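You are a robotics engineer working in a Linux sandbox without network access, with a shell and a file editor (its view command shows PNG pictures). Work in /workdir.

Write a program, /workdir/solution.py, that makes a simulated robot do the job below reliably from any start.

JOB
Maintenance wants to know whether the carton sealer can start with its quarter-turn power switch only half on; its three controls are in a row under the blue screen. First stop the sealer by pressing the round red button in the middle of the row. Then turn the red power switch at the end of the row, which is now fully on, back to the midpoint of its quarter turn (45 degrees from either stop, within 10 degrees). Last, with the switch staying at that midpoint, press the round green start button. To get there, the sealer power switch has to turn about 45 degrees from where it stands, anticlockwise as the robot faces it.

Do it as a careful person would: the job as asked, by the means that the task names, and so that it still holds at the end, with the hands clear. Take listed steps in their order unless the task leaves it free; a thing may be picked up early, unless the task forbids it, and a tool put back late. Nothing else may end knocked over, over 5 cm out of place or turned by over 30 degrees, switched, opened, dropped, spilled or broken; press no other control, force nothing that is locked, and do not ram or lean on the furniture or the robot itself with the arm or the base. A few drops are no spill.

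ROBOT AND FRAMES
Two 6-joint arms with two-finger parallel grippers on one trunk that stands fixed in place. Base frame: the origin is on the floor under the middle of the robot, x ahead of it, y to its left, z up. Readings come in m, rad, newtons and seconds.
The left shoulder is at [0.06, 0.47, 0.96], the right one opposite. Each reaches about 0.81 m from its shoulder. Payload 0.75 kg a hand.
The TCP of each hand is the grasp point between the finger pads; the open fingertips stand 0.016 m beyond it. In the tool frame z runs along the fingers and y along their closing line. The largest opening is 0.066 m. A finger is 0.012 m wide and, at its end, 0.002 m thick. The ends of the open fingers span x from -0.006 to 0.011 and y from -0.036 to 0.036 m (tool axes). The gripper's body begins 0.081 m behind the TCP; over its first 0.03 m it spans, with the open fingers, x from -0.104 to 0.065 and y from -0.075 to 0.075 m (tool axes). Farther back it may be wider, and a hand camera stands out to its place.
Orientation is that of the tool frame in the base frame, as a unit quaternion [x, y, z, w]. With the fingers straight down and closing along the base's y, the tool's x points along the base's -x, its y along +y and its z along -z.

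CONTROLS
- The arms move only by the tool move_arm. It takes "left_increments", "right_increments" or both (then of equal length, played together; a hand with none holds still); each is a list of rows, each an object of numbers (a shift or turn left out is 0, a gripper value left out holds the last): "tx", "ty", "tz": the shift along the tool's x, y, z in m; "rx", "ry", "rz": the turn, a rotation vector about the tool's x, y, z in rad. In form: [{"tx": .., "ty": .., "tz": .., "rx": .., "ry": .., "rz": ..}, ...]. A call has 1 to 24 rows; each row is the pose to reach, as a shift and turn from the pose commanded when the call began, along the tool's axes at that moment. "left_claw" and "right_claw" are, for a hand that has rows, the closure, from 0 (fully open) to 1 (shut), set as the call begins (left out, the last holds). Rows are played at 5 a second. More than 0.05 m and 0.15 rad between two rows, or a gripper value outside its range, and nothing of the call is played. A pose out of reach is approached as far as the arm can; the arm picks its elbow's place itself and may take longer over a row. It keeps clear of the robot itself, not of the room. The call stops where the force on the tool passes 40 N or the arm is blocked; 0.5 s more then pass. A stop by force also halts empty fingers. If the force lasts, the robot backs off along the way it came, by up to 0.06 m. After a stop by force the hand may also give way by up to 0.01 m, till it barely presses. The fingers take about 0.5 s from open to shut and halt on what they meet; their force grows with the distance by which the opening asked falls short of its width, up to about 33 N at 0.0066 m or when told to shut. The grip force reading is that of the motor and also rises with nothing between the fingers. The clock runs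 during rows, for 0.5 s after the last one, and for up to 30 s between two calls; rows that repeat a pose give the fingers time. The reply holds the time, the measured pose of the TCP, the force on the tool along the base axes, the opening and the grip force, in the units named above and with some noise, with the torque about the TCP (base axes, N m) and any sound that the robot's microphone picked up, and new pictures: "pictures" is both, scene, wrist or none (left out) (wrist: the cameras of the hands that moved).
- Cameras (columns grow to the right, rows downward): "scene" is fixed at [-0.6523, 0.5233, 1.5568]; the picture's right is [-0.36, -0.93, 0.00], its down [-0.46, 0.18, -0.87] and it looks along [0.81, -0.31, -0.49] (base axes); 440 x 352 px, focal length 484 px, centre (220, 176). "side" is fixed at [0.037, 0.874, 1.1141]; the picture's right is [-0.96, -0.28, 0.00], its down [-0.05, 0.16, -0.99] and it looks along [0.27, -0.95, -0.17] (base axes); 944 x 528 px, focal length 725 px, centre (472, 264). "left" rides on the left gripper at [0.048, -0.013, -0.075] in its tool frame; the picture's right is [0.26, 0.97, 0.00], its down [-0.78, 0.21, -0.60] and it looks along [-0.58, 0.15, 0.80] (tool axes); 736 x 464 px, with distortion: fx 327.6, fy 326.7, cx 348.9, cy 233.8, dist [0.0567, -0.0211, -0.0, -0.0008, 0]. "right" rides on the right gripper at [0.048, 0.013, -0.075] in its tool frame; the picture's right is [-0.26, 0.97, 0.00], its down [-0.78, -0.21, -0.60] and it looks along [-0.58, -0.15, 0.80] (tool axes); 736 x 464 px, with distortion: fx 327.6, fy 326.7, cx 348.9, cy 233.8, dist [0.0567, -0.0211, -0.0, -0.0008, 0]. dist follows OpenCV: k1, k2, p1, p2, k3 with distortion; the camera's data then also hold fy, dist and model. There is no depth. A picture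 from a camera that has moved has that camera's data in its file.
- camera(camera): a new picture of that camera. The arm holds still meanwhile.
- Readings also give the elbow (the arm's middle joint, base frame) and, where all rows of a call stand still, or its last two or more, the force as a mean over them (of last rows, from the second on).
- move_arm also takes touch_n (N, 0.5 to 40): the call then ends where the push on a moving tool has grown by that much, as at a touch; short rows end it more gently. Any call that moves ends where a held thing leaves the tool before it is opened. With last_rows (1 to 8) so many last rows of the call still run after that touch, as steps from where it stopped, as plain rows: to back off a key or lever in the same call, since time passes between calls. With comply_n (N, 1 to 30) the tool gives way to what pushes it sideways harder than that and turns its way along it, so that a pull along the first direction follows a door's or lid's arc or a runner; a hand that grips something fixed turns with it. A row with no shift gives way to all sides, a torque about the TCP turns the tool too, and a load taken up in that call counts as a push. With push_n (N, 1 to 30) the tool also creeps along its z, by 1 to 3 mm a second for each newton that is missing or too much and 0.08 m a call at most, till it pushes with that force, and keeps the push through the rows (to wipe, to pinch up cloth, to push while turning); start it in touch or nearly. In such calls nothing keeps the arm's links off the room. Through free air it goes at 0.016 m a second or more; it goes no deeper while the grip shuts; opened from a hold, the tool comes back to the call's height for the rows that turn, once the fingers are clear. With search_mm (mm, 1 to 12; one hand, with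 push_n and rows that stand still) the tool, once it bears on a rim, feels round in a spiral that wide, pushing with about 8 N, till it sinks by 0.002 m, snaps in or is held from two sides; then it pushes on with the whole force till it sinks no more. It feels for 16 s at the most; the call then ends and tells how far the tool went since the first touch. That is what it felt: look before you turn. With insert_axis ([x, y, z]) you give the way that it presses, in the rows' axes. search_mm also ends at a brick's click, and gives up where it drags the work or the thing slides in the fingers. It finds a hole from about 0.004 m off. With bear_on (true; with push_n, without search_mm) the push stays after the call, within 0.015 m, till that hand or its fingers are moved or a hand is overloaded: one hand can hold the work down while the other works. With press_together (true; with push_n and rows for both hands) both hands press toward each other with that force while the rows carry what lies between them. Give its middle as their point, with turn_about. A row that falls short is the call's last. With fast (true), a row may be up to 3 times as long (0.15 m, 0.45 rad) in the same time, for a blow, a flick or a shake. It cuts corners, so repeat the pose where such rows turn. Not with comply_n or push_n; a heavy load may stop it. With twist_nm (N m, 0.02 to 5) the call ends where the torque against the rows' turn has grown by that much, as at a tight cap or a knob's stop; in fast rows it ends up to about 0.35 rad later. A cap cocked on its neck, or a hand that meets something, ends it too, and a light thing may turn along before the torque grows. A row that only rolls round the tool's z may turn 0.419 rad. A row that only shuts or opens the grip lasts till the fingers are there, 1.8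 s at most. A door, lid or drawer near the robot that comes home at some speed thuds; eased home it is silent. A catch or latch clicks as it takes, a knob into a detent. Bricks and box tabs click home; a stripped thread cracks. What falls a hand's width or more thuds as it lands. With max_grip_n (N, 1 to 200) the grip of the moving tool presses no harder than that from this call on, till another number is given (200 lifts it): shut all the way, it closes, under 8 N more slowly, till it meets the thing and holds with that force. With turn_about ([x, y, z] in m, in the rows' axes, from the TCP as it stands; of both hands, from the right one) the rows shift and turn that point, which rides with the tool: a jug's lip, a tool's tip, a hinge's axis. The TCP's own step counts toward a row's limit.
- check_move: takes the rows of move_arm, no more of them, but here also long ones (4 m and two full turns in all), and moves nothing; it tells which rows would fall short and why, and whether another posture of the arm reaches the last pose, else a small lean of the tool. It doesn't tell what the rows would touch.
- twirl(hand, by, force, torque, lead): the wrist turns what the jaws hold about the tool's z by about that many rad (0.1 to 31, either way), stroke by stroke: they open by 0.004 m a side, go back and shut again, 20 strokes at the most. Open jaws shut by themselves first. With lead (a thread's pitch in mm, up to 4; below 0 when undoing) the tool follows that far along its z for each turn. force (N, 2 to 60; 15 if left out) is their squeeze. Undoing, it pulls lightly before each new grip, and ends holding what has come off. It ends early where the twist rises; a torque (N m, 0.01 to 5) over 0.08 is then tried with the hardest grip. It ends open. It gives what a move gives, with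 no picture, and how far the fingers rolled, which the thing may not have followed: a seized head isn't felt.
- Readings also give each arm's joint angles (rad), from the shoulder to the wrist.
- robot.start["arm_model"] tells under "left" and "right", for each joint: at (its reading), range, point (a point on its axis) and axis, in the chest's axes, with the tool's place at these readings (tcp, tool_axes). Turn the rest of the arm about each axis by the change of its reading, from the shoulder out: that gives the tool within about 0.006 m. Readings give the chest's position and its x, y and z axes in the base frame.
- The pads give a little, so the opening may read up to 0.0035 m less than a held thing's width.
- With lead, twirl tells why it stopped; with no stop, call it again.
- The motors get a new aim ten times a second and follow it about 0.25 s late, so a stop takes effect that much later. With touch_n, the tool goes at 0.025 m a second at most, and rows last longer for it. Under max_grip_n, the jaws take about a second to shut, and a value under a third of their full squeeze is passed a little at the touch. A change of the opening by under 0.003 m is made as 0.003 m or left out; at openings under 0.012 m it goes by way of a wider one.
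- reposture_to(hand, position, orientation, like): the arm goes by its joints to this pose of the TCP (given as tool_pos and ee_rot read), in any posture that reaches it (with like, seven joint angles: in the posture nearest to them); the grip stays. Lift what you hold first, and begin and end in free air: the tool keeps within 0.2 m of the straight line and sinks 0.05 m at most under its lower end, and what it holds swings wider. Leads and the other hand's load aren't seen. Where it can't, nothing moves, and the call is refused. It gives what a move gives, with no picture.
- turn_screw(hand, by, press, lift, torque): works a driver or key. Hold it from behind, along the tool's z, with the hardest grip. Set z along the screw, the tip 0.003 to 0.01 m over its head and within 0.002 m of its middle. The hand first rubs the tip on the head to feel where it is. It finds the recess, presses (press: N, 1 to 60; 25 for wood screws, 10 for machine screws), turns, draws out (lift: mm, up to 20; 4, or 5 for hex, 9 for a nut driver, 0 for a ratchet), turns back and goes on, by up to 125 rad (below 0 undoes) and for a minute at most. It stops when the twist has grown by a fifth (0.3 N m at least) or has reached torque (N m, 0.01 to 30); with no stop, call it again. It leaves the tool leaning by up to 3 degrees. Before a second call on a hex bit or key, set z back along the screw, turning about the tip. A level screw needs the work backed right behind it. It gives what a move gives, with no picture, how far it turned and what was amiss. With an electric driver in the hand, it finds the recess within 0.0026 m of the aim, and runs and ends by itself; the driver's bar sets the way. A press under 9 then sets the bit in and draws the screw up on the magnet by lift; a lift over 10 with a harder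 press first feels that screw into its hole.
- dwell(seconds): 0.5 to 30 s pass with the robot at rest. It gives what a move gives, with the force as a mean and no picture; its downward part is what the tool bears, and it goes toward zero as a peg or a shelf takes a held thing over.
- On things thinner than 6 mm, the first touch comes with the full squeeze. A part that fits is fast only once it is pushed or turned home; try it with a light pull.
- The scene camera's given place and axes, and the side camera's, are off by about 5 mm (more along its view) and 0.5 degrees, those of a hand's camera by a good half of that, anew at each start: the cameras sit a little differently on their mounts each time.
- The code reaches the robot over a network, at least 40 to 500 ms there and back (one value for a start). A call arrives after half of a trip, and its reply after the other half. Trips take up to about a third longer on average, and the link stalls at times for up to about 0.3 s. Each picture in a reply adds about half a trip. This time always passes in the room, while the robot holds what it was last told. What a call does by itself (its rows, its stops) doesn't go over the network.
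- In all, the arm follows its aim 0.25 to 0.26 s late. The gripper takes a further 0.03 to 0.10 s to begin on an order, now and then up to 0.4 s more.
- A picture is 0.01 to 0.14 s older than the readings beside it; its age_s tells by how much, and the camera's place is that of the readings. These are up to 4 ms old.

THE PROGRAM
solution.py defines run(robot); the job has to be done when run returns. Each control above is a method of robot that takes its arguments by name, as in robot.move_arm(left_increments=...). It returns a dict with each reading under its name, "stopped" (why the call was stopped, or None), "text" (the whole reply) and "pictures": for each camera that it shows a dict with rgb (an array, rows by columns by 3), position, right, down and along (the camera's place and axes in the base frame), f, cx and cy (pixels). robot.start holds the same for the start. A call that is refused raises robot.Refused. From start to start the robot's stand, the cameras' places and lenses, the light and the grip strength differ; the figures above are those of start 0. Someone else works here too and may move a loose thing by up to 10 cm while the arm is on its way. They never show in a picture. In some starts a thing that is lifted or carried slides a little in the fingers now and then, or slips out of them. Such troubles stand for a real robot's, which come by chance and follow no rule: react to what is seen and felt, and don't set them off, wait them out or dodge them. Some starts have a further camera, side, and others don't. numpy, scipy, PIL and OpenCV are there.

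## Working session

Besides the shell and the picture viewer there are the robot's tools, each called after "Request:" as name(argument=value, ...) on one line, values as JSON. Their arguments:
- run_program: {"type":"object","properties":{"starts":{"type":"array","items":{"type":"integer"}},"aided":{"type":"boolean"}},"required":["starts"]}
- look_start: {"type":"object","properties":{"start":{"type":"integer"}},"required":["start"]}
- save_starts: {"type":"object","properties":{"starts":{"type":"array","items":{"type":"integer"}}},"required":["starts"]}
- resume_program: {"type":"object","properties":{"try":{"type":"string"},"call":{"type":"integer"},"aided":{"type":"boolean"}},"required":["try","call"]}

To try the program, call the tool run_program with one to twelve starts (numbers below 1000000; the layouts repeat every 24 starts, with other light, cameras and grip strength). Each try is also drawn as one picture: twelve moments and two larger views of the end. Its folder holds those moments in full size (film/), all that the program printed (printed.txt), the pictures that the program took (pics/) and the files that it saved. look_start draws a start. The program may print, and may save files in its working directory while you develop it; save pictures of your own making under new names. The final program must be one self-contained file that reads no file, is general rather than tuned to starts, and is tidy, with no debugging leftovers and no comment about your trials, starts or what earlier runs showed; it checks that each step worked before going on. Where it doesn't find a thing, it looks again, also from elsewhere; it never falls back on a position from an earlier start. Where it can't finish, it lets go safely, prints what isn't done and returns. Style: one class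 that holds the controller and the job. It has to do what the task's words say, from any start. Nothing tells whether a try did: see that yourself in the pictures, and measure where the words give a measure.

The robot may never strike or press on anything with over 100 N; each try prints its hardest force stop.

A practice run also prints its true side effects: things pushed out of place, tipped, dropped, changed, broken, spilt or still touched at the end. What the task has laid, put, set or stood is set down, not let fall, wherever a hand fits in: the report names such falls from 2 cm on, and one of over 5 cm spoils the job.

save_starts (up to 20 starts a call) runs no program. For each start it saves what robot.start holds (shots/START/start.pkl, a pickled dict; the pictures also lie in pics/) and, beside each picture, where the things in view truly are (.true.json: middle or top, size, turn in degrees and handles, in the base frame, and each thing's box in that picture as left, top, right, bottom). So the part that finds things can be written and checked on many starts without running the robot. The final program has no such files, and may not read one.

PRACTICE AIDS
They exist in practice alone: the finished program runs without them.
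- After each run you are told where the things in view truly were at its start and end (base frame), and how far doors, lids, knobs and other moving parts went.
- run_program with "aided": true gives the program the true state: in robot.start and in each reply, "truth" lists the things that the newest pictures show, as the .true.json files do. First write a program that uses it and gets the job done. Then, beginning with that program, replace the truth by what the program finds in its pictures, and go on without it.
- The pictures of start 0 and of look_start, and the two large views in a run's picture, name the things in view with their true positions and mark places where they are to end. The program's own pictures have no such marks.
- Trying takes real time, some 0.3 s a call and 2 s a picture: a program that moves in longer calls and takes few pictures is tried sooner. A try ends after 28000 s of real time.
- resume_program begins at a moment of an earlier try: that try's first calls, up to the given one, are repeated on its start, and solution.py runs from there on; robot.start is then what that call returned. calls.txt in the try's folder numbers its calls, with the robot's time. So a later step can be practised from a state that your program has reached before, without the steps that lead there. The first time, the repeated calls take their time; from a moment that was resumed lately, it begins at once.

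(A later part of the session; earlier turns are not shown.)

```bash
cd /workdir && ls && cat sealer.py
```

```text
c.py
dims.py
dims2.py
ex_body.py
ex_head.py
f.py
g.py
g2.py
kin.py
m_left.png
m_right.png
m_scene.png
m_side.png
mont.py
pics
runs
sealer.py
shots
solution.py
start0
survey.py
t_find.py
tips.py
tips2.py
tips3.py
util.py
vm.py
z.png
z.py
"""Stop the carton sealer, set its power switch half on, and press START.

The fixed cameras find the control panel. From then on the working hand is steered by its own
camera, which fits a model of the panel to the coloured outlines that it sees.

Poses are 4 x 4 matrices. The panel's frame has its origin on the panel's face under the stop
button, x to the right as one faces it, y up and z out of the face. The switch's angle is that of
its white pointer, anticlockwise from x.
"""
import itertools

import cv2
import numpy as np
from numpy.linalg import inv, norm
from scipy.optimize import least_squares
from scipy.spatial.transform import Rotation

X, Y, Z = np.eye(3)
HANDS = ("left", "right")
JOINTS = [0, 1, 3, 4, 5, 6]         # the readings' third joint is a fixed one

# The panel, in its own frame (m).
PLACE = {"start": -0.103, "stop": 0.0, "switch": 0.107}
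RADIUS = {"start": 0.0157, "stop": 0.0173, "switch": 0.0197}
COLOUR = {"start": "green", "stop": "red", "switch": "red", "pointer": "red", "screen": "blue"}
BUTTON_TOP, DISC_TOP, BAR_TOP, BAR_HALF_WIDTH = 0.016, 0.0075, 0.028, 0.005
POINTER = ((0.004, 0.0185), (-0.0013, 0.0013), (BAR_TOP,))
SCREEN = ((-0.172, 0.128), (0.0967, 0.2656), (0.011,))
HOUSING = ((-0.235, -0.06, -0.6), (0.18, 0.315, 0.012))
CONTROL_ROW = ((-0.125, -0.02, 0.0), (0.13, 0.02, BAR_TOP))

# The robot: boxes in the base frame, and balls (x, y, z, radius) in the tool frame.
DECK = ((-0.23, -0.6, 0.78), (0.18, 0.6, 0.833))
MAST = ((-0.23, -0.04, 0.8), (-0.15, 0.04, 1.7))
FINGER_BALLS = [(0.003, y, z, r) for y in (-0.036, 0.036) for z, r in ((0.008, 0.01), (-0.015, 0.018))]
HAND_BALLS = np.array(
    FINGER_BALLS
    + [(0, y, -0.045, 0.026) for y in (-0.035, 0.035)]
    + [(0, y, -0.08, 0.026) for y in (-0.058, -0.03, 0, 0.03, 0.058)]
    + [(0.048, 0, -0.075, 0.025), (-0.09, 0, -0.115, 0.031), (-0.05, 0, -0.125, 0.024)]
    + [(0, 0, z, 0.034) for z in (-0.12, -0.16, -0.2)])
TIP_OUTLINE = np.array([(-0.0044, 0.033, 0), (-0.0017, 0.033, 0.016), (0.0087, 0.033, 0.016),
                        (0.0087, 0.0347, 0.016), (0.0124, 0.04, 0)])
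TIP = np.array([0.003, 0, 0.016])   # middle of the shut fingers' end
PAD = np.array([0.003, 0, 0.007])   # the point between the pads that takes the switch

GRIP_HEIGHT = 0.019                 # of that point over the panel's face
STANDOFF = 0.055                    # back along the fingers, where work begins and ends
HALF_TURN = np.radians(45)
TURN_TOLERANCE = np.radians(5)


class Failed(Exception):
    """A step could not be done."""


def unit(v):
    return v / norm(v, axis=-1, keepdims=True)


def turn(axis, angle):
    """Rotation matrix about an axis; a stack of them for an array of angles."""
    return Rotation.from_rotvec(np.multiply.outer(angle, axis)).as_matrix()


def pose(position=(0, 0, 0), axes=np.eye(3)):
    matrix = np.eye(4)
    matrix[:3, :3], matrix[:3, 3] = axes, position
    return matrix


def moved(frame, points):
    return points @ frame[:3, :3].T + frame[:3, 3]


def rotvec(axes):
    return Rotation.from_matrix(axes).as_rotvec()


def about_switch(angle):
    """The motion, in the panel's frame, of a thing that turns with the switch."""
    return pose(X * PLACE["switch"], turn(Z, angle)) @ pose(-X * PLACE["switch"])


def box_distance(points, box):
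    low, high = np.array(box)
    outside = np.maximum(low - points, points - high)
    return norm(np.maximum(outside, 0), axis=-1) + np.minimum(outside.max(-1), 0)


def corners(spans):
    return np.array(list(itertools.product(*spans)))


def panel_parts(angle):
    """The coloured parts of the panel, each a list of convex solids given by their corners."""
    def cylinder(name, low, high):
        around = np.linspace(0, 2 * np.pi, 24, endpoint=False)
        ring = RADIUS[name] * np.c_[np.cos(around), np.sin(around), 0 * around] + X * PLACE[name]
        return np.vstack([ring + Z * low, ring + Z * high])

    knob = pose(X * PLACE["switch"], turn(Z, angle))
    bar = ((-RADIUS["switch"], RADIUS["switch"]), (-BAR_HALF_WIDTH, BAR_HALF_WIDTH), (DISC_TOP, BAR_TOP))
    return {"start": [cylinder("start", 0.003, BUTTON_TOP)],
            "stop": [cylinder("stop", 0.003, BUTTON_TOP)],
            "switch": [cylinder("switch", 0, DISC_TOP), moved(knob, corners(bar))],
            "pointer": [moved(knob, corners(POINTER))],
            "screen": [corners(SCREEN)]}


def camera_pose(picture):
    axes = np.stack([picture["right"], picture["down"], picture["along"]], 1)
    return pose(picture["position"], Rotation.from_matrix(axes).as_matrix())


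def lens(picture):
    f = picture["f"]
    matrix = np.array([[f, 0, picture["cx"]], [0, picture.get("fy", f), picture["cy"]], [0, 0, 1]])
    return matrix, np.asarray(picture.get("dist", np.zeros(5)), float)


def to_pixels(picture, points):
    """Where points given in the camera's frame show in the picture."""
    return cv2.projectPoints(points, np.zeros(3), np.zeros(3), *lens(picture))[0][:, 0]


def to_flat(picture, pixels):
    """Pixels as an ideal lens would have them, counted from the picture's centre."""
    if not len(pixels):
        return np.zeros((0, 2))
    pixels = np.asarray(pixels, float).reshape(-1, 1, 2)
    return cv2.undistortPoints(pixels, *lens(picture))[:, 0] * picture["f"]


def colour_masks(picture):
    """The red, green and screen-blue areas of a picture, with its colour cast taken out."""
    image = cv2.GaussianBlur(picture["rgb"].astype(np.float32), (0, 0), 0.6)
    sample = image[::4, ::4].reshape(-1, 3)
    pale = sample[(sample.min(1) > 0.7 * sample.max(1)) & (sample.max(1) < 250)]
    if len(pale) > 100:
        white = np.median(pale[pale.min(1) >= np.percentile(pale.min(1), 50)], axis=0)
        image *= np.clip(white.mean() / white, 0.85, 1.18)
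    r, g, b = image.transpose(2, 0, 1)
    blue = (b - r > 0.07 * (b + r)) & (b > g + 10) & (b > 110)
    if blue.any():
        blue &= b > 0.72 * np.percentile(b[blue], 70)
    masks = {"red": (r - g > 0.17 * (r + g)) & (r > 55) & (b > g - 0.1 * r),
             "green": (g - r > 0.055 * (r + g)) & (g > 80) & (g > 0.97 * b),
             "blue": blue}
    speck = np.ones((3, 3), np.uint8)
    return {name: cv2.morphologyEx(mask.astype(np.uint8), cv2.MORPH_OPEN, speck)
            for name, mask in masks.items()}


def mask_edges(picture, masks):
    """For each colour, the points on the rim of its areas, about two to three pixels apart."""
    edges = {}
    for name, mask in masks.items():
        rows, columns = np.nonzero(mask[:, 1:] != mask[:, :-1])
        across = np.c_[columns + 0.5, rows]
        rows, columns = np.nonzero(mask[1:] != mask[:-1])
        edges[name] = to_flat(picture, np.vstack([across, np.c_[columns, rows + 0.5]])[::2])
    return edges


def outline_gaps(edges, f, view, angle):
    """For each part, how far (px) the edge points of its colour lie outside its outline.

    `view` is the panel's pose in the camera's frame.
    """
    def gap(points, solid):
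        solid = moved(view, solid)
        flat = f * solid[:, :2] / np.maximum(solid[:, 2:], 0.01)
        hull = flat[cv2.convexHull(flat.astype(np.float32), returnPoints=False)[:, 0]]
        sides = unit(np.roll(hull, -1, 0) - hull)
        normals = np.c_[sides[:, 1], -sides[:, 0]]
        return (points @ normals.T - (normals * hull).sum(1)).max(1)

    return {name: np.min([gap(edges[COLOUR[name]], solid) for solid in solids], axis=0)
            for name, solids in panel_parts(angle).items()}


def fit_panel(edges, f, view, angle, spread, gates):
    """Refine the panel's pose in the camera's frame, and the switch's angle, on the edge points.

    `spread` tells how far each of the seven values may be off; `gates` are the shrinking
    distances (px) within which a point is taken to belong to an outline.
    """
    def shifted(x):
        return view @ pose(x[:3], Rotation.from_rotvec(x[3:6]).as_matrix()), angle + x[6]

    def gaps(x):
        return outline_gaps(edges, f, *shifted(x))

    x, prior = np.zeros(7), np.diag(np.asarray(spread, float) ** -2)
    for gate in gates:
        here, nearby = gaps(x), [gaps(x + step) for step in 1e-5 * np.eye(7)]
        hessian, slope = prior.copy(), prior @ x
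        for name, gap in here.items():
            if gate > {"screen": 20, "pointer": 3}.get(name, np.inf):
                continue
            weight = (np.clip(1 - (gap / gate) ** 2, 0, 1) / gate) ** 2
            jacobian = np.stack([(other[name] - gap) / 1e-5 for other in nearby], 1)
            hessian += jacobian.T @ (jacobian * weight[:, None])
            slope += jacobian.T @ (weight * gap)
        x -= np.linalg.solve(hessian, slope)
    return shifted(x)


def support(edges, f, view, angle):
    """For each part, roughly the share of its outline that edge points lie on."""
    shares = {}
    solids = panel_parts(angle)
    for name, gap in outline_gaps(edges, f, view, angle).items():
        points = moved(view, np.vstack(solids[name]))
        flat = f * points[:, :2] / np.maximum(points[:, 2:], 0.01)
        length = cv2.arcLength(cv2.convexHull(flat.astype(np.float32)), True)
        shares[name] = min(1.0, np.sum(abs(gap) < 1.5) / (0.63 * length))
    return shares


def upright(position, out):
    """A panel's pose with the face upright and looking as nearly as may be along `out`."""
    out = unit(out * [1, 1, 0])
    return pose(position, np.stack([np.cross(Z, out), Z, out], 1))


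def find_panel(picture):
    """The panel in a fixed camera's picture as (merit, pose in the base frame), or None.

    Any two blobs, taken for two controls of a level row, give a pose. Those that put the screen
    on blue are fitted, and the one with most of its outlines seen is kept.
    """
    masks, camera, f = colour_masks(picture), camera_pose(picture), picture["f"]
    rays = {}
    for colour in ("red", "green"):
        _, _, stats, centres = cv2.connectedComponentsWithStats(masks[colour])
        areas = stats[1:, cv2.CC_STAT_AREA]
        order = [k for k in np.argsort(-areas) if areas[k] < (0.15 * f) ** 2][:25]
        flat = to_flat(picture, centres[1:][order])
        directions = unit(np.c_[flat / f, np.ones(len(flat))]) @ camera[:3, :3].T
        rays[colour] = list(zip(directions, np.sqrt(areas[order] / np.pi) / f))

    on_screen = corners([np.linspace(*span, 9)[1:-1] for span in SCREEN[:2]] + [SCREEN[2]])
    guesses = []
    for first, second in itertools.combinations(PLACE, 2):
        for (a, size_a), (b, size_b) in itertools.product(rays[COLOUR[first]], rays[COLOUR[second]]):
            if a is b or a[2] * b[2] <= 0:
                continue
            along = b * a[2] / b[2] - a
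            distance = (PLACE[second] - PLACE[first]) / norm(along)
            if not all(0.007 < size * distance < 0.03 for size in (size_a, size_b)):
                continue
            panel = upright(camera[:3, 3] + a * distance, np.cross(along, Z))
            panel = panel @ pose((-PLACE[first], 0, -0.012))
            points = moved(inv(camera) @ panel, on_screen)
            if points[:, 2].min() < 0.05 or moved(inv(panel), camera[:3, 3])[2] < 0:
                continue
            pixels = np.round(to_pixels(picture, points)).astype(int)
            pixels = pixels[np.all((pixels >= 0) & (pixels < masks["blue"].shape[::-1]), axis=1)]
            guesses.append((masks["blue"][pixels[:, 1], pixels[:, 0]].sum(), panel))

    edges, found = mask_edges(picture, masks), []
    for blue, panel in sorted(guesses, key=lambda guess: -guess[0])[:6]:
        if blue < 5:
            break
        view, _ = fit_panel(edges, f, inv(camera) @ panel, 0, (0.05,) * 3 + (0.01, 0.2, 0.01, 1e-3),
                            (12, 12, 8, 8, 5, 5, 3, 3, 2))
        seen = support(edges, f, view, 0)
        controls = sorted(seen[name] for name in PLACE)
        if controls[1] > 0.4 and seen["screen"] > 0.2:
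            panel = camera @ view
            found.append((sum(controls) + 3 * seen["screen"], upright(panel[:3, 3], panel[:3, 2])))
    return max(found, key=lambda entry: entry[0], default=None)


def find_fingertips(picture, mount):
    """Correct the hand camera's pose in the tool frame by where it sees the open fingertips."""
    brightness = np.log(cv2.GaussianBlur(picture["rgb"].max(2).astype(np.float32), (0, 0), 0.8) + 10)
    reach, tips, seen = 35, [], []
    window = (2 * reach + 1,) * 2
    for side in (-1, 1):
        outline = TIP_OUTLINE * [1, side, 1]
        pixels = to_pixels(picture, moved(inv(mount), outline))
        contrast = []
        for a, b, count in zip(pixels, pixels[1:], (12, 14, 3, 16)):
            outward = 1.2 * side * unit(np.array([b[1] - a[1], a[0] - b[0]]))
            for point in np.linspace(a, b, count, endpoint=False):
                outer, inner = (cv2.getRectSubPix(brightness, window, tuple(point + way * outward))
                                for way in (1, -1))
                contrast.append(np.tanh((outer - inner) / 0.5))
        score = np.mean(contrast, axis=0)
        if score.max() < 0.3:
            return None
        row, column = np.unravel_index(score.argmax(), score.shape)
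        tips.append(outline[2])
        seen.append(pixels[2] + (column - reach, row - reach))

    def misfit(shift):
        return (to_pixels(picture, moved(inv(pose(shift) @ mount), np.array(tips))) - seen).ravel()

    best = least_squares(lambda shift: np.r_[misfit(shift), shift / 0.004], np.zeros(3), x_scale=0.01).x
    return pose(best) @ mount if abs(misfit(best)).max() < 3 and norm(best) < 0.014 else None


class SealerJob:
    """The controller of both arms, and the job."""

    def __init__(self, robot):
        self.robot = robot
        self.state = robot.start
        self.arms = {hand: self.read_arm(hand) for hand in HANDS}
        self.random = np.random.default_rng(0)
        self.panel = None               # its pose in the base frame
        self.hand = None                # the working hand
        self.work = {}                  # for each control, the tool's pose on it in the panel's frame
        self.wrist = None               # the sign of the wrist's bend in those poses
        self.given_mount = None         # the hand camera in the tool frame, as told
        self.mount = None               # and as checked on the fingertips
        self.offset = np.zeros(3)       # from the tool's place as read to its true place
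        self.skew = np.eye(3)           # likewise for its axes
        self.angle = 0.0                # of the switch, as last seen
        self.goal = None                # the switch's angle at the midpoint
        self.near_panel = False

    # Arm model

    def read_arm(self, hand):
        model = self.robot.start["arm_model"][hand]
        points = np.array(model["point"])
< truncated lines 361-509 >
...      def room(q):
            return np.minimum(self.clearance(hand, q), self.distance_to(hand, q, other, self.joints(other)))

        at_start, at_goal = room(np.array([start, goal]))
        least = min(at_start, at_goal, 0.02) - 0.003

        def cost(waypoints):
            q, lengths = sample(waypoints)
            spare = room(q)
            tight = (np.maximum(1 - spare / 0.06, 0) ** 2 * 8 + self.depth_behind(hand, q) * 30)
            barred = np.maximum(least - spare, 0) * 2000 + np.maximum(0.03 - self.joint_room(hand, q), 0) * 200
            return (lengths * (1 + tight.reshape(lengths.shape)) + barred.reshape(lengths.shape)).mean(1)

        straight = start + np.array([[1 / 3], [2 / 3]]) * (goal - start)
        for boldness in (0.25, 0.5, 0.8):
            best, spread = straight, np.full((2, 6), boldness * min(1, abs(goal - start).max()))
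            centre = best
            for _ in range(14):
                tries = np.concatenate([[best], centre + spread * self.random.normal(size=(70, 2, 6))])
                elite = tries[np.argsort(cost(tries))[:10]]
                best, centre, spread = elite[0], elite.mean(0), 0.5 * spread + 0.5 * elite.std(0)
            q = sample(best[None])[0]
            if room(q).min() >= least - 0.002 and self.joint_room(hand, q).min() > 0:
                return np.vstack([start, best, goal])
        raise Failed(f"no clear way for the {hand} arm")

    # Moving

    def tool_read(self, hand):
        return pose(self.state[hand + "_tool_pos"], Rotation.from_quat(self.state[hand + "_ee_rot"]).as_matrix())

    def tool_now(self):
        """The working tool's true pose in the panel's frame."""
        read = self.tool_read(self.hand)
        return inv(self.panel) @ pose(read[:3, 3] + self.offset, self.skew @ read[:3, :3])

    def as_read(self, tool):
        """What the readings will be with the working tool truly at this pose in the panel's frame."""
        true = self.panel @ tool
        return pose(true[:3, 3] - self.offset, self.skew.T @ true[:3, :3])

    def swing(self, hand, goal):
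        """Go by the joints to a posture, in short legs along a clear route."""
        for _ in range(3):
            waypoints = self.route(hand, goal)
            try:
                for a, b in zip(waypoints, waypoints[1:]):
                    for q in np.linspace(a, b, int(abs(b - a).max() / 0.6) + 2)[1:]:
                        tcp, axes, _, _ = self.forward(hand, q)
                        self.state = self.robot.reposture_to(
                            hand=hand, position=tcp[0].tolist(), like=np.insert(q, 2, 0).tolist(),
                            orientation=Rotation.from_matrix(axes[0]).as_quat().tolist())
                        if self.state["stopped"]:
                            raise self.robot.Refused(self.state["stopped"])
            except self.robot.Refused as reason:
                print(f"The {hand} arm takes another way: {reason}")
                continue
            if abs(self.joints(hand) - goal).max() < 0.2:
                return
        raise Failed(f"the {hand} arm can't get into its posture")

    def shift(self, hand, step, speed=0.015, **options):
        """Move in a line by `step`, a pose in the tool's frame, at `speed` m a row."""
        motion = np.r_[step[:3, 3], rotvec(step[:3, :3])]
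        count = min(23, int(max(norm(motion[:3]) / speed, norm(motion[3:]) / 0.07)) + 1)
        rows = [dict(zip(("tx", "ty", "tz", "rx", "ry", "rz"), (motion * min(k / count, 1)).tolist()))
                for k in range(1, count + 2)]
        self.state = self.robot.move_arm(**{hand + "_increments": rows}, **options)

    def move_to(self, tool, speed=0.015):
        """Move the working tool in a line to a pose in the panel's frame."""
        self.shift(self.hand, inv(self.tool_read(self.hand)) @ self.as_read(tool), speed)

    def set_jaws(self, closure):
        self.state = self.robot.move_arm(**{self.hand + "_increments": [{"tz": 0.0}] * 3,
                                            self.hand + "_claw": closure})
        return self.state[self.hand + "_finger_gap"]

    def steer_to(self, tool, tolerance, speed=0.015):
        """Move, look and correct till the tool is truly at a pose; tell whether it got there."""
        for _ in range(7):
            self.move_to(tool, speed)
            if not self.look():
                return False
            error = inv(self.tool_now()) @ tool
            if norm(error[:3, 3]) < tolerance and norm(rotvec(error[:3, :3])) < np.radians(2.5):
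                return True
        return norm(error[:3, 3]) < 2 * tolerance

    def draw_back(self):
        """Take the fingers straight off the panel, and then back along themselves."""
        if self.near_panel:
            tool = self.tool_now()
            self.move_to(pose(0.02 * Z) @ tool, speed=0.007)
            self.move_to(pose(0.02 * Z) @ tool @ pose(-Z * (STANDOFF - 0.02)))
            self.near_panel = False

    # Seeing

    def picture(self, camera):
        return self.robot.camera(camera=camera)["pictures"][camera]

    def locate_panel(self):
        """Find the panel with the fixed cameras; lift the hands out of their view if need be."""
        pictures = {name: picture for name, picture in self.robot.start["pictures"].items() if name not in HANDS}
        for attempt in range(4):
            found = [entry for entry in map(find_panel, pictures.values()) if entry]
            if found:
                best = max(found, key=lambda entry: entry[0])[1]
                agreed = [panel for _, panel in found if norm(panel[:3, 3] - best[:3, 3]) < 0.04]
                mean = np.mean(agreed, axis=0)
                self.panel = upright(mean[:3, 3], mean[:3, 2])
                return
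            if attempt:
                for hand in HANDS:
                    self.shift(hand, pose(self.tool_read(hand)[:3, :3].T @ (0.07 * Z)), touch_n=15)
            pictures = {name: self.picture(name) for name in pictures}
        raise Failed("the control panel was not found")

    def look(self):
        """Learn from the hand camera where the tool truly is and how the switch stands.

        Returns how well each part was seen, or None where the panel wasn't made out.
        """
        picture = self.picture(self.hand)
        camera, f = camera_pose(picture), picture["f"]
        if self.given_mount is None:
            self.given_mount = inv(self.tool_read(self.hand)) @ camera
        if self.mount is None and self.state[self.hand + "_finger_gap"] > 0.064:
            self.mount = find_fingertips(picture, self.given_mount)
        mount = self.given_mount if self.mount is None else self.mount
        read = camera @ inv(self.given_mount)
        expected = inv(pose(read[:3, 3] + self.offset, self.skew @ read[:3, :3]) @ mount) @ self.panel

        edges = mask_edges(picture, colour_masks(picture))
        loose = (0.015,) * 3 + (0.07,) * 3
        for gates in ((20, 20, 10, 10, 5), (90, 90, 90, 60, 40, 40, 20, 20, 10, 10, 5)):
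            view, _ = fit_panel(edges, f, expected, self.angle, loose + (1e-3,), gates)
            angle = max(np.radians(np.arange(-20, 111, 3)), key=lambda angle: sum(
                np.sum(abs(gap) < 2.5) for gap in outline_gaps(
                    dict(edges, green=edges["green"][:0], blue=edges["blue"][:0]), f, view, angle).values()))
            view, angle = fit_panel(edges, f, view, angle, loose + (0.2,), (5, 3, 3, 2, 2))
            seen = support(edges, f, view, angle)
            controls = sorted(seen[name] for name in PLACE)
            if controls[2] > 0.55 and (controls[1] > 0.35 or seen["screen"] > 0.05):
                true = self.panel @ inv(mount @ view)
                self.offset, self.skew = true[:3, 3] - read[:3, 3], true[:3, :3] @ read[:3, :3].T
                if seen["pointer"] > 0.5:
                    self.angle = angle
                return seen
        return None

    def read_switch(self):
        """The switch's angle from a new picture, or None where its pointer doesn't show."""
        seen = self.look()
        return self.angle if seen and seen["pointer"] > 0.5 else None

    # The job

    def park_idle_arm(self):
        """Take the other arm the shortest way out of the working arm's room."""
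        idle = self.other(self.hand)
        strokes = [self.inverse(self.hand, self.panel @ self.stroke(control, tool), self.wrist)
                   for control, tool in self.work.items()]
        busy = np.vstack([stroke[[0, -1]] for stroke in strokes] + [self.joints(self.hand)])
        now = self.joints(idle)
        if self.distance_to(idle, now, self.hand, busy)[0] > 0.15:
            return
        q = now + self.random.normal(size=(3000, 6)) * (0.6, 0.6, 0.6, 0, 0.4, 0.6)
        q = q[(self.joint_room(idle, q) > 0.15) & (self.clearance(idle, q) > 0.07)]
        q = q[self.forward(idle, q)[0][:, 2] > self.panel[2, 3] + 0.1]
        if not len(q):
            raise Failed(f"no place for the {idle} arm")
        crowding = np.maximum(0.2 - self.distance_to(idle, q, self.hand, busy), 0)
        self.swing(idle, q[np.argmin(norm(q - now, axis=1) + 20 * crowding + 10 * self.depth_behind(idle, q))])

    def face(self, tool):
        """Bring the open hand to its standoff from a pose on a control, with the panel in view."""
        standoff = tool @ pose(-Z * STANDOFF)
        wary = standoff if self.mount is not None else standoff @ pose(-0.02 * Z)
        q = self.inverse(self.hand, self.as_read(wary)[None], self.wrist)
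        if q is None:
            raise Failed("the control is out of reach")
        self.swing(self.hand, q[0])
        for aside in ((0, 0, 0), (0, 0.02, 0.015), (0.03, 0.02, 0.015), (-0.03, 0.03, 0.02)):
            if any(aside):
                self.move_to(pose(aside) @ wary)
            if self.look() and self.steer_to(standoff, 0.004):
                return
        raise Failed("the hand's camera doesn't make out the panel")

    def push_button(self, tool):
        """Push in short steps till the button clicks and bottoms; tell whether it clicked."""
        force = self.hand + "_contact_force"
        self.move_to(pose(0.004 * Z) @ tool, speed=0.005)
        free, clicked = self.panel[:3, 2] @ self.state[force], False
        for _ in range(10):
            inward = self.tool_read(self.hand)[:3, :3].T @ -self.panel[:3, 2]
            self.shift(self.hand, pose(0.002 * inward))
            clicked |= "click" in self.state["text"]
            push = self.panel[:3, 2] @ self.state[force] - free
            depth = BUTTON_TOP - moved(self.tool_now(), TIP)[2]
            if self.state["stopped"] or push > (10 if clicked else 22) or depth > 0.009:
                break
        return clicked

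    def press(self, button):
        tool = self.work[button]
        for _ in range(3):
            self.face(tool)
            self.near_panel = True
            clicked = False
            if self.steer_to(pose(0.014 * Z) @ tool, 0.003):
                self.set_jaws(1.0)
                clicked = self.push_button(tool)
            self.draw_back()
            self.set_jaws(0.0)
            if clicked:
                print(f"The {button} button clicked.")
                return
        raise Failed(f"the {button} button did not click")

    def grip_switch(self):
        """Take the switch's bar by its two ends; tell whether it is held."""
        tool = about_switch(self.angle) @ self.work["switch"]
        self.near_panel = True
        if not (self.steer_to(tool @ pose(-0.028 * Z), 0.003) and self.steer_to(tool, 0.002, speed=0.007)):
            return False
        return abs(self.set_jaws(1.0) - 2 * RADIUS["switch"]) < 0.006

    def turn_held_switch(self):
        """Roll the hand about the switch's axis, in steps checked on the pointer."""
        for _ in range(8):
            angle = self.read_switch()
            held = abs(self.state[self.hand + "_finger_gap"] - 2 * RADIUS["switch"]) < 0.006
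            if angle is None or not held or self.state["stopped"] or abs(self.goal - angle) < np.radians(1.5):
                return
            step = np.clip(self.goal - angle, -np.radians(16), np.radians(16))
            self.move_to(about_switch(step) @ self.tool_now(), speed=0.005)

    def switch_is_half_on(self):
        """Look at the switch, free of the fingers, and tell whether it stands at the midpoint."""
        angle = self.read_switch()
        if angle is None:
            self.face(self.work["switch"])
            angle = self.read_switch()
        if angle is None:
            raise Failed("the switch's pointer can't be seen")
        print(f"The switch stands {np.degrees(angle - self.goal + HALF_TURN):.1f} degrees back from fully on.")
        return abs(angle - self.goal) < TURN_TOLERANCE

    def set_switch_half_on(self):
        self.face(self.work["switch"])
        fully_on = self.read_switch()
        if fully_on is None:
            raise Failed("the switch's pointer can't be seen")
        self.goal = fully_on + HALF_TURN
        for _ in range(5):
            if self.grip_switch():
                self.turn_held_switch()
            self.set_jaws(0.0)
            self.draw_back()
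            if self.switch_is_half_on():
                return
            self.face(about_switch(self.angle) @ self.work["switch"])
        raise Failed("the switch does not stay at its midpoint")

    def get_ready(self):
        self.locate_panel()
        self.plan_work()
        self.park_idle_arm()

    def stand_clear(self):
        """End with the hand well off the panel, where it has the switch in view."""
        self.face(self.work["switch"])
        self.move_to(self.work["switch"] @ pose(-Z * (STANDOFF + 0.04)))
        if not self.switch_is_half_on():
            raise Failed("the switch has left its midpoint")

    def let_go(self):
        if self.near_panel:
            if self.state[self.hand + "_finger_gap"] > 0.01:
                self.set_jaws(0.0)
            self.draw_back()

    def run(self):
        steps = [("find the panel and make room", self.get_ready),
                 ("press STOP", lambda: self.press("stop")),
                 ("turn the power switch to its midpoint", self.set_switch_half_on),
                 ("press START", lambda: self.press("start")),
                 ("stand clear with the switch at its midpoint", self.stand_clear)]
        for index, (_, step) in enumerate(steps):
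            try:
                step()
            except (Failed, self.robot.Refused) as reason:
                try:
                    self.let_go()
                except self.robot.Refused as refusal:
                    print(f"The hand could not draw back: {refusal}")
                print(f"Gave up: {reason}. Not done: " + "; ".join(name for name, _ in steps[index:]) + ".")
                return
        print("Done: sealer stopped, power switch half on, START pressed.")


def run(robot):
    SealerJob(robot).run()
```

```bash
cd /workdir && cat util.py t_find.py dims.py | head -150; ls runs shots
```

```text
import pickle,numpy as np,cv2,json,glob,os
np.set_printoptions(precision=4,suppress=True,linewidth=200)
def load(i):
    s=pickle.load(open(f'shots/{i}/start.pkl','rb'))
    th={}
    for f in glob.glob(f'shots/{i}/pics/*.true.json'):
        for t in json.load(open(f))['things']: th[t['name'].split()[1]]=t
    return s,th
def ray(p,u,v):
    d=p['along']+p['right']*(u-p['cx'])/p['f']+p['down']*(v-p['cy'])/p['f']
    return d/np.linalg.norm(d)
def hit(p,u,v,pt,n):
    d=ray(p,u,v);return p['position']+d*np.dot(np.array(pt)-p['position'],n)/np.dot(d,n)
def frame(th):
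    n=np.array(th['power']['axis'],float);n/=np.linalg.norm(n)
    r=np.cross(n,[0,0,1.])
    o=np.array(th['stop']['centre'])+0.01*n
    return o,r,n
STARTS=[i for i in range(200) if os.path.exists(f'shots/{i}')]
from util import load,frame,STARTS
import sealer as S,numpy as np,time,sys
np.set_printoptions(precision=1,suppress=True,linewidth=200)
bad=0
for i in STARTS:
    if len(sys.argv)>1 and i<int(sys.argv[1]): continue
    s,th=load(i);o,r,n=frame(th);out=f'{i:3d} '
    for c in ('scene','side'):
        if c not in s['pictures']: out+='-- no side';continue
        t=time.time();e=S.find_panel(s['pictures'][c])
        if e is None: out+=f'{c} NONE'.ljust(52);continue
        m,P=e;out+=f'{c} {m:.1f} {(P[:3,3]-o)*1000} {np.degrees(np.cross(-n,P[:3,2])[2]):.1f} {time.time()-t:.1f}s'.ljust(52)
    print(out)
from util import *
from kin import *
from scipy.optimize import least_squares
def readpic(f):
    p=json.load(open(f[:-4]+'.json'));p={k:(np.array(v) if isinstance(v,list) else v) for k,v in p.items()};p['rgb']=cv2.imread(f)[:,:,::-1].copy();return p
def flat(p,px):
    if not len(px): return np.zeros((0,2))
    K=np.array([[p['f'],0,p['cx']],[0,p.get('fy',p['f']),p['cy']],[0,0,1]])
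    return cv2.undistortPoints(px.reshape(-1,1,2).astype(float),K,np.asarray(p.get('dist',np.zeros(5)),float))[:,0]*p['f']
def proj(p,X):
    d=(X-p['position'])@np.stack([p['right'],p['down'],p['along']],1);return d[...,:2]/d[...,2:]*p['f']
def gap(pts,corners):
    h=corners[cv2.convexHull(corners.astype(np.float32),returnPoints=False)[:,0]]
    e=unit(np.roll(h,-1,0)-h);nn=np.stack([e[:,1],-e[:,0]],1)
    return (pts@nn.T-(nn*h).sum(1)).max(1)
def cyl(u,r,h0,h1):
    a=np.linspace(0,2*np.pi,24,endpoint=False);return np.array([[u+r*np.cos(t),r*np.sin(t),h] for t in a for h in (h0,h1)])
def box(u0,u1,v0,v1,*hs): return np.array([[u,v,h] for u in (u0,u1) for v in (v0,v1) for h in hs])
def edges(m):
    m=m.astype(np.int8)
    y,x=np.nonzero(np.diff(m,axis=1));a=np.stack([x+.5,y],1)
    y,x=np.nonzero(np.diff(m,axis=0));return np.vstack([a,np.stack([x,y+.5],1)])
def masks(p):
    im=cv2.GaussianBlur(p['rgb'].astype(np.float32),(0,0),.7);R,G,B=im.transpose(2,0,1)
    red=((R-G)/(R+G+1)>.17)&(R>60)&(B>G-.12*R)
    green=((G-R)/(R+G+1)>.06)&(G>100)&(G>B)
    bl=(B-R>.1*(B+R))&(B>G+10)&(B>120);blue=bl&(B>.75*np.median(B[bl]))
    k=np.ones((3,3),np.uint8)
    return [cv2.morphologyEx(m.astype(np.uint8),cv2.MORPH_OPEN,k) for m in (red,green,blue)]
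if __name__=='__main__':
    fs=[f'runs/003_start0/pics/{k}_left.png' for k in ('008','011','015')]+[f'runs/005_start0/pics/{k}_left.png' for k in ('012','014','015','017','018','026','027','029')]
    data=[]
    for f in fs:
        if not os.path.exists(f): continue
        p=readpic(f);data.append((p,[flat(p,edges(m))[::3] for m in masks(p)],np.array([.369,.265,.885]),np.array([[0,-1,0],[0,0,1],[-1,0,0.]]).T))
    for i in (0,2,11,18,23,14,16,8,5,7,9,13,17,20,21):
        s,th=load(i);o,r,n=frame(th);p=s['pictures']['side'];data.append((p,[flat(p,edges(m))[::3] for m in masks(p)],o,np.stack([r,UP,-n],1)))
    names='rstop rstart rdisk hdisk bl bt u0 u1 v0 v1 hs ms me mt hb'.split()
    d0=np.array([.018,.016,.02,.008,.02,.005,-.174,.131,.092,.262,.01,.003,.018,.0015,.005])
    def res(d,x,D):
        p,(er,eg,eb),o,A=D;A=Rot.from_rotvec(x[3:]).as_matrix()@A;o=o+x[:3]
        P=lambda X:proj(p,o+X@A.T)
        a=np.minimum(gap(er,P(cyl(0,d[0],d[14],.016))),np.minimum(gap(er,P(cyl(.107,d[2],0,d[3]))),gap(er,P(box(.107-d[4],.107+d[4],-d[5],d[5],d[3],.028)))))
        m=gap(er,P(box(.107+d[11],.107+d[12],-d[13],d[13],.028)))
        a=np.where(np.abs(m)<np.abs(a),m,a) if p['f']<400 else a
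        return np.r_[a,gap(eg,P(cyl(-.103,d[1],d[14],.016))),gap(eb,P(box(*d[6:10],d[10])))]
    xs=[]
    for D in data:
        x=np.zeros(6)
        for sc in (20,8,3,1.5):
            x=least_squares(lambda x:np.r_[res(d0,x,D),x[:3]/.01,x[3:]/.04],x,loss='cauchy',f_scale=sc,x_scale=.01).x
        xs.append(x)
    from scipy.sparse import lil_matrix
    def full(z): return np.concatenate([np.r_[res(z[:15],z[15+6*k:21+6*k],D),z[15+6*k:18+6*k]/.01,z[18+6*k:21+6*k]/(.04 if D[0]['f']<400 else .003)] for k,D in enumerate(data)])
    z=np.r_[d0,np.concatenate(xs)]
    ns=[len(res(d0,x,D))+6 for x,D in zip(xs,data)];S=lil_matrix((sum(ns),len(z)));S[:,:15]=1;c=0
    for k,m in enumerate(ns): S[c:c+m,15+6*k:21+6*k]=1;c+=m
    for sc in (3,1.): z=least_squares(full,z,loss='cauchy',f_scale=sc,x_scale=.01,jac_sparsity=S,max_nfev=40).x
    print(dict(zip(names,z[:15].round(4).tolist())))
    for k,D in enumerate(data):
        x=z[15+6*k:21+6*k];r=res(z[:15],x,D);print(x[:3]*1000,np.degrees(x[3:]),len(r),(abs(r)<1.5).mean().round(2))
runs:
003_start0
004_start0
005_start0

shots:
0
1
10
11
12
13
14
16
17
18
19
2
20
21
22
23
24
25
26
27
28
29
3
30
31
32
33
34
35
36
37
38
39
4
5
7
8
9
```

```bash
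cd /workdir && sed -n 285,450p sealer.py
```

```text
        contrast = []
        for a, b, count in zip(pixels, pixels[1:], (12, 14, 3, 16)):
            outward = 1.2 * side * unit(np.array([b[1] - a[1], a[0] - b[0]]))
            for point in np.linspace(a, b, count, endpoint=False):
                outer, inner = (cv2.getRectSubPix(brightness, window, tuple(point + way * outward))
                                for way in (1, -1))
                contrast.append(np.tanh((outer - inner) / 0.5))
        score = np.mean(contrast, axis=0)
        if score.max() < 0.3:
            return None
        row, column = np.unravel_index(score.argmax(), score.shape)
        tips.append(outline[2])
        seen.append(pixels[2] + (column - reach, row - reach))

    def misfit(shift):
        return (to_pixels(picture, moved(inv(pose(shift) @ mount), np.array(tips))) - seen).ravel()

    best = least_squares(lambda shift: np.r_[misfit(shift), shift / 0.004], np.zeros(3), x_scale=0.01).x
    return pose(best) @ mount if abs(misfit(best)).max() < 3 and norm(best) < 0.014 else None


class SealerJob:
    """The controller of both arms, and the job."""

    def __init__(self, robot):
        self.robot = robot
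        self.state = robot.start
        self.arms = {hand: self.read_arm(hand) for hand in HANDS}
        self.random = np.random.default_rng(0)
        self.panel = None               # its pose in the base frame
        self.hand = None                # the working hand
        self.work = {}                  # for each control, the tool's pose on it in the panel's frame
        self.wrist = None               # the sign of the wrist's bend in those poses
        self.given_mount = None         # the hand camera in the tool frame, as told
        self.mount = None               # and as checked on the fingertips
        self.offset = np.zeros(3)       # from the tool's place as read to its true place
        self.skew = np.eye(3)           # likewise for its axes
        self.angle = 0.0                # of the switch, as last seen
        self.goal = None                # the switch's angle at the midpoint
        self.near_panel = False

    # Arm model

    def read_arm(self, hand):
        model = self.robot.start["arm_model"][hand]
        points = np.array(model["point"])
        sense = np.ones(6)
        sense[[0, 3, 5]] = np.sign(model["axis"][0][2])
        q = np.array(model["at"])[JOINTS] * sense
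        return {"shoulder": points[1] + self.robot.start["chest position"], "sense": sense,
                "upper": (turn(Z, q[0]) @ turn(Y, q[1])).T @ (points[3] - points[1]),
                "fore": norm(points[5] - points[3]), "hand": norm(model["tcp"] - points[5]),
                "range": np.array(model["range"])[JOINTS]}

    def joints(self, hand):
        return np.array(self.state[hand + "_joint angles"])[JOINTS]

    def forward(self, hand, q):
        """TCP, tool axes, wrist and elbow for rows of joint angles."""
        arm = self.arms[hand]
        q = np.atleast_2d(q) * arm["sense"]
        upper = turn(Z, q[:, 0]) @ turn(Y, q[:, 1])
        fore = upper @ turn(Y, q[:, 2])
        axes = fore @ turn(Z, q[:, 3]) @ turn(Y, q[:, 4]) @ turn(Z, q[:, 5])
        elbow = arm["shoulder"] + upper @ arm["upper"]
        wrist = elbow + fore[:, :, 2] * arm["fore"]
        return wrist + axes[:, :, 2] * arm["hand"], axes, wrist, elbow

    def inverse(self, hand, poses, bend):
        """Joint angles, elbow up and the wrist bent to this side, for a stack of poses, or None."""
        arm = self.arms[hand]
        wrist = poses[:, :3, 3] - poses[:, :3, 2] * arm["hand"] - arm["shoulder"]
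        span, upper, fore = norm(wrist, axis=1), norm(arm["upper"]), arm["fore"]
        if span.max() >= upper + fore or span.min() <= abs(upper - fore):
            return None
        crook = np.arctan2(arm["upper"][0], arm["upper"][2])
        waist = np.arctan2(wrist[:, 1], wrist[:, 0])
        shoulder = (np.arccos(wrist[:, 2] / span) - crook
                    - np.arccos((upper ** 2 + span ** 2 - fore ** 2) / (2 * upper * span)))
        elbow = np.pi + crook - np.arccos((upper ** 2 + fore ** 2 - span ** 2) / (2 * upper * fore))
        rest = (turn(Z, waist) @ turn(Y, shoulder + elbow)).transpose(0, 2, 1) @ poses[:, :3, :3]
        return arm["sense"] * np.c_[waist, shoulder, elbow,
                                    np.arctan2(bend * rest[:, 1, 2], bend * rest[:, 0, 2]),
                                    bend * np.arccos(np.clip(rest[:, 2, 2], -1, 1)),
                                    np.arctan2(bend * rest[:, 2, 1], -bend * rest[:, 2, 0])]

    def balls(self, hand, q):
        """Centres and radii of balls that cover the hand, the forearm and the upper arm."""
        tcp, axes, wrist, elbow = self.forward(hand, q)
        shoulder = self.arms[hand]["shoulder"]
        links = [wrist + share * (elbow - wrist) for share in (0.2, 0.4, 0.6, 0.8)]
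        links += [elbow] + [elbow + share * (shoulder - elbow) for share in (0.35, 0.65)]
        on_hand = tcp[:, None] + np.einsum("nij,kj->nki", axes, HAND_BALLS[:, :3])
        radii = np.r_[HAND_BALLS[:, 3], [0.034] * 4, 0.07, 0.045, 0.035]
        return np.concatenate([on_hand, np.stack(links, 1)], 1), radii

    def joint_room(self, hand, q):
        limits = self.arms[hand]["range"]
        return np.minimum(q - limits[:, 0], limits[:, 1] - q).min(-1)

    def clearance(self, hand, q, touching=False):
        """For rows of joint angles, the room left to the panel and to the arm's own stand.

        With `touching`, the fingers are meant to be on a control and don't count.
        """
        centres, radii = self.balls(hand, q)
        local = moved(inv(self.panel), centres + (self.offset if hand == self.hand else 0))
        to_panel = np.minimum(box_distance(local, HOUSING), box_distance(local, CONTROL_ROW)) - radii
        to_stand = np.minimum(box_distance(centres, DECK), box_distance(centres, MAST)) - radii
        count, shoulder = len(HAND_BALLS), self.arms[hand]["shoulder"]
        own = [(shoulder, 0.045), (shoulder - 0.085 * Z, 0.068),
               (centres[:, -2:-1], radii[-2]), (centres[:, -1:], radii[-1])]
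        to_self = [norm(centres[:, :count] - centre, axis=2) - radii[:count] - size for centre, size in own]
        first = len(FINGER_BALLS) if touching else 0
        return np.min([to_panel[:, first:].min(1), to_stand.min(1), np.min(to_self, axis=(0, 2))], axis=0)

    def distance_to(self, hand, q, other, other_q):
        """For rows of joint angles, the room left to the other arm in any of its postures."""
        centres, radii = self.balls(hand, q)
        theirs, sizes = self.balls(other, other_q)
        theirs, sizes = theirs.reshape(-1, 3), np.tile(sizes, len(theirs))
        nearest = np.full(len(centres), np.inf)
        for centre, size in zip(theirs, sizes):
            nearest = np.minimum(nearest, (norm(centres - centre, axis=2) - radii - size).min(1))
        return nearest

    def depth_behind(self, hand, q):
        """How far the arm reaches behind the plane of the panel's face, where the machine is."""
        centres, radii = self.balls(hand, q)
        return np.maximum(radii - moved(inv(self.panel), centres)[:, :, 2], 0).max(1)

    # Planning

    @staticmethod
    def other(hand):
        return HANDS[1 - HANDS.index(hand)]

    @staticmethod
    def tool_on(control, pitch, yaw):
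        """The tool on a control, in the panel's frame, with level jaws and its camera below."""
        axes = turn(Y, yaw) @ turn(X, -pitch) @ np.stack([-Y, -X, -Z], 1)
        point, height = (PAD, GRIP_HEIGHT) if control == "switch" else (TIP, BUTTON_TOP)
        return pose(np.array([PLACE[control], 0, height]) - axes @ point, axes)

    @staticmethod
    def stroke(control, tool):
        """The poses that the tool goes through at a control, in the panel's frame."""
        back = pose(-Z * STANDOFF)
        if control != "switch":
            return np.array([tool @ back, tool, pose(-0.005 * Z) @ tool])
        turned = [about_switch(share * HALF_TURN) @ tool for share in (0, 0.5, 1.1)]
        return np.array([tool @ back, *turned, turned[-1] @ back])

    def best_tilt(self, hand, bend, control):
        """The roomiest, squarest way to hold the tool at a control, as (merit, pose), or None."""
        options = []
        yaws = (0,) if control == "switch" else range(-30, 31, 10)
        for pitch, yaw in itertools.product(range(10, 36, 5), yaws):
            tool = self.tool_on(control, np.radians(pitch), np.radians(yaw))
            q = self.inverse(hand, self.panel @ self.stroke(control, tool), bend)
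            if q is None or abs(np.diff(q, axis=0)).max() > 1.5:
                continue
            room = self.clearance(hand, q, touching=True).min()
            play = min(self.joint_room(hand, q).min(), abs(q[:, 4]).min() - 0.15)
            if room > 0.005 and play > 0.08:
                tilt = 0.02 * abs(pitch - 20) + 0.012 * abs(yaw)
```

```bash
cd /workdir && sed -i 's/guesses.append((masks\["blue"\]\[pixels\[:, 1\], pixels\[:, 0\]\].sum(), panel))/guesses.append((np.count_nonzero(masks["blue"][pixels[:, 1], pixels[:, 0]]), panel))/' sealer.py && grep -n "guesses.append" sealer.py && nproc && time python3 t_find.py
```

```text
261:            guesses.append((np.count_nonzero(masks["blue"][pixels[:, 1], pixels[:, 0]]), panel))
2
  0 scene 4.3 [2.7 3.4 9.2] -1.4 0.1s                   side 4.5 [-0.6 -0.   5. ] -0.1 0.2s                 
  1 scene 5.0 [10.5 -4.5 -3.1] 1.1 0.1s                 side 5.0 [-3.   1.   4.8] -0.3 0.2s                 
  2 scene 4.2 [-2.2 -7.4 -5.3] -0.0 0.2s                side 4.1 [ 1.4 10.3 -1.4] -0.8 0.2s                 
  3 scene 4.1 [-3.1 -6.8 -5. ] -2.2 0.1s                side 5.0 [-6.9 -2.2 -1. ] -0.6 0.2s                 
  4 scene 3.9 [-5.1  4.4 -0.8] -0.9 0.1s                side 5.1 [ 2.2 -0.8  3.5] -0.1 0.2s                 
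  5 scene 5.1 [-5.3 -4.7  5.9] -0.7 0.1s                side 4.0 [-0.7 -2.4 -0.2] -0.1 0.2s                 
  7 scene 3.9 [-4.6  1.9 10.5] -0.3 0.1s                side 5.2 [ 0.7 -2.1  1.5] -0.2 0.2s                 
  8 scene 4.7 [4.1 4.2 9.7] 0.3 0.2s                    side 4.4 [-0.6 -1.9 -2.9] -0.6 0.3s                 
  9 scene 4.8 [-4.4 -0.7  5. ] 0.1 0.1s                 side 4.5 [-3.5  2.5  4. ] 0.1 0.2s                  
 10 scene 4.9 [-4.9  8.3  4.5] -0.6 0.1s                side 5.2 [2.  4.8 4.4] 0.0 0.2s                     
 11 scene 5.0 [ 9.2  4.9 -1.3] -0.0 0.2s                side 3.6 [-1.3  0.8  6.6] -0.1 0.2s                 
 12 scene 3.8 [-18.5  -5.5   3.9] 2.4 0.1s              side 4.2 [-1.7 -8.1  0.4] -0.0 0.2s                 
 13 scene 5.0 [-8.3 -6.7  2.6] -0.1 0.1s                side 4.9 [0.6 1.1 5.1] 0.1 0.2s                     
 14 scene 4.1 [ 7.2 -3.9  3.1] -0.3 0.2s                side 4.9 [-0.2 -1.4 -1.9] -0.1 0.2s                 
 16 scene NONE                                          side 4.2 [ 4.6 -7.4 -0.8] 0.4 0.2s                  
 17 scene 4.0 [ 1.1 -2.8 -1.5] -0.9 0.1s                side 4.4 [-1.6 -3.5  4.6] -0.3 0.2s                 
 18 scene 4.3 [-5.3 -8.3 13.6] -0.6 0.1s                side 4.5 [-3.6 -3.   5.6] -0.5 0.2s                 
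 19 scene 5.1 [1.  9.8 1.9] -0.5 0.1s                   side 4.8 [ 0.1 -3.3 -0. ] -0.3 0.2s                 
 20 scene 5.1 [2.  2.  7.4] -0.0 0.1s                   side 4.5 [-4.3  4.5  4.9] -0.0 0.2s                 
 21 scene 5.5 [-2.5  3.   4.4] 0.4 0.2s                 side 5.4 [2.6 4.4 1. ] -0.6 0.1s                    
 22 scene 3.8 [-0.3  1.1  5.3] -0.5 0.1s                side 4.8 [-3.3  2.6  9.6] -0.2 0.2s                 
 23 scene 5.1 [-1.6 -2.5 -7.2] -0.0 0.2s                side 5.0 [-4.1  2.7  4.8] -0.6 0.2s                 
 24 scene 3.7 [ 6.2 -3.2 -3.3] 1.3 0.1s                 side 4.5 [-2.9 -2.5  2.3] -0.3 0.2s                 
 25 scene 5.5 [-10.9   7.1   3. ] -0.5 0.1s             side 5.0 [2.2 0.1 6.3] -0.3 0.2s                    
 26 scene 5.0 [4.9 6.2 8.1] 0.3 0.1s                    side 4.2 [-1.2 -2.5  8.2] -1.1 0.2s                 
 27 scene 3.8 [-2.6 -2.   1.3] -0.2 0.1s                side 5.1 [-3.6 -4.7  5.9] -0.0 0.1s                 
 28 scene 4.2 [-18.1  -6.2  13.6] 0.9 0.1s              side 4.9 [-0.2 -0.7  2.5] -0.3 0.2s                 
 29 scene 5.2 [-6.  -7.3  2.4] -0.1 0.2s                side NONE                                           
 30 scene 4.0 [-17.2  -0.   25.6] 1.3 0.2s              side 3.6 [  4.1 -11.3 -11. ] 0.1 0.2s               
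 31 scene 5.3 [8.8 9.6 4.2] -0.6 0.2s                   side 3.6 [-1.7  4.4  4.8] -0.3 0.1s                 
 32 scene 5.0 [-3.2  0.6  2.3] -0.5 0.1s                side 4.7 [-1.9  3.1  2.9] -0.2 0.2s                 
 33 scene 4.0 [-3.7 -1.5  1.7] -0.4 0.1s                side 4.8 [-9.8  0.6  2.9] -0.1 0.2s                 
 34 scene 5.1 [0.6 5.7 5.7] -1.0 0.2s                   side 4.7 [-1.1 -1.1 -2. ] 0.0 0.2s                  
 35 scene 4.9 [ 1.3 12.9 10.2] -0.3 0.1s                side 4.7 [0.5 2.1 3.8] 0.2 0.2s                     
 36 scene 4.3 [ 3.5 -5.   6.8] -1.0 0.1s                side 4.5 [-1.1  1.5 -1.9] -0.1 0.2s                 
 37 scene 4.5 [-12.2  23.7  45.1] -0.0 0.2s             side 5.3 [-16.    3.    5.2] -0.6 0.2s              
 38 scene 4.4 [13.6  2.5  8.3] 0.3 0.1s                 side 4.5 [-6.  -6.3  1. ] -0.6 0.1s                 
 39 scene 3.9 [-0.4  3.6  7.3] 0.0 0.1s                 side 3.4 [ 0.  -4.2  0.1] -1.3 0.1s                 
real	0m12.322s
user	0m12.340s
sys	0m0.236s
```

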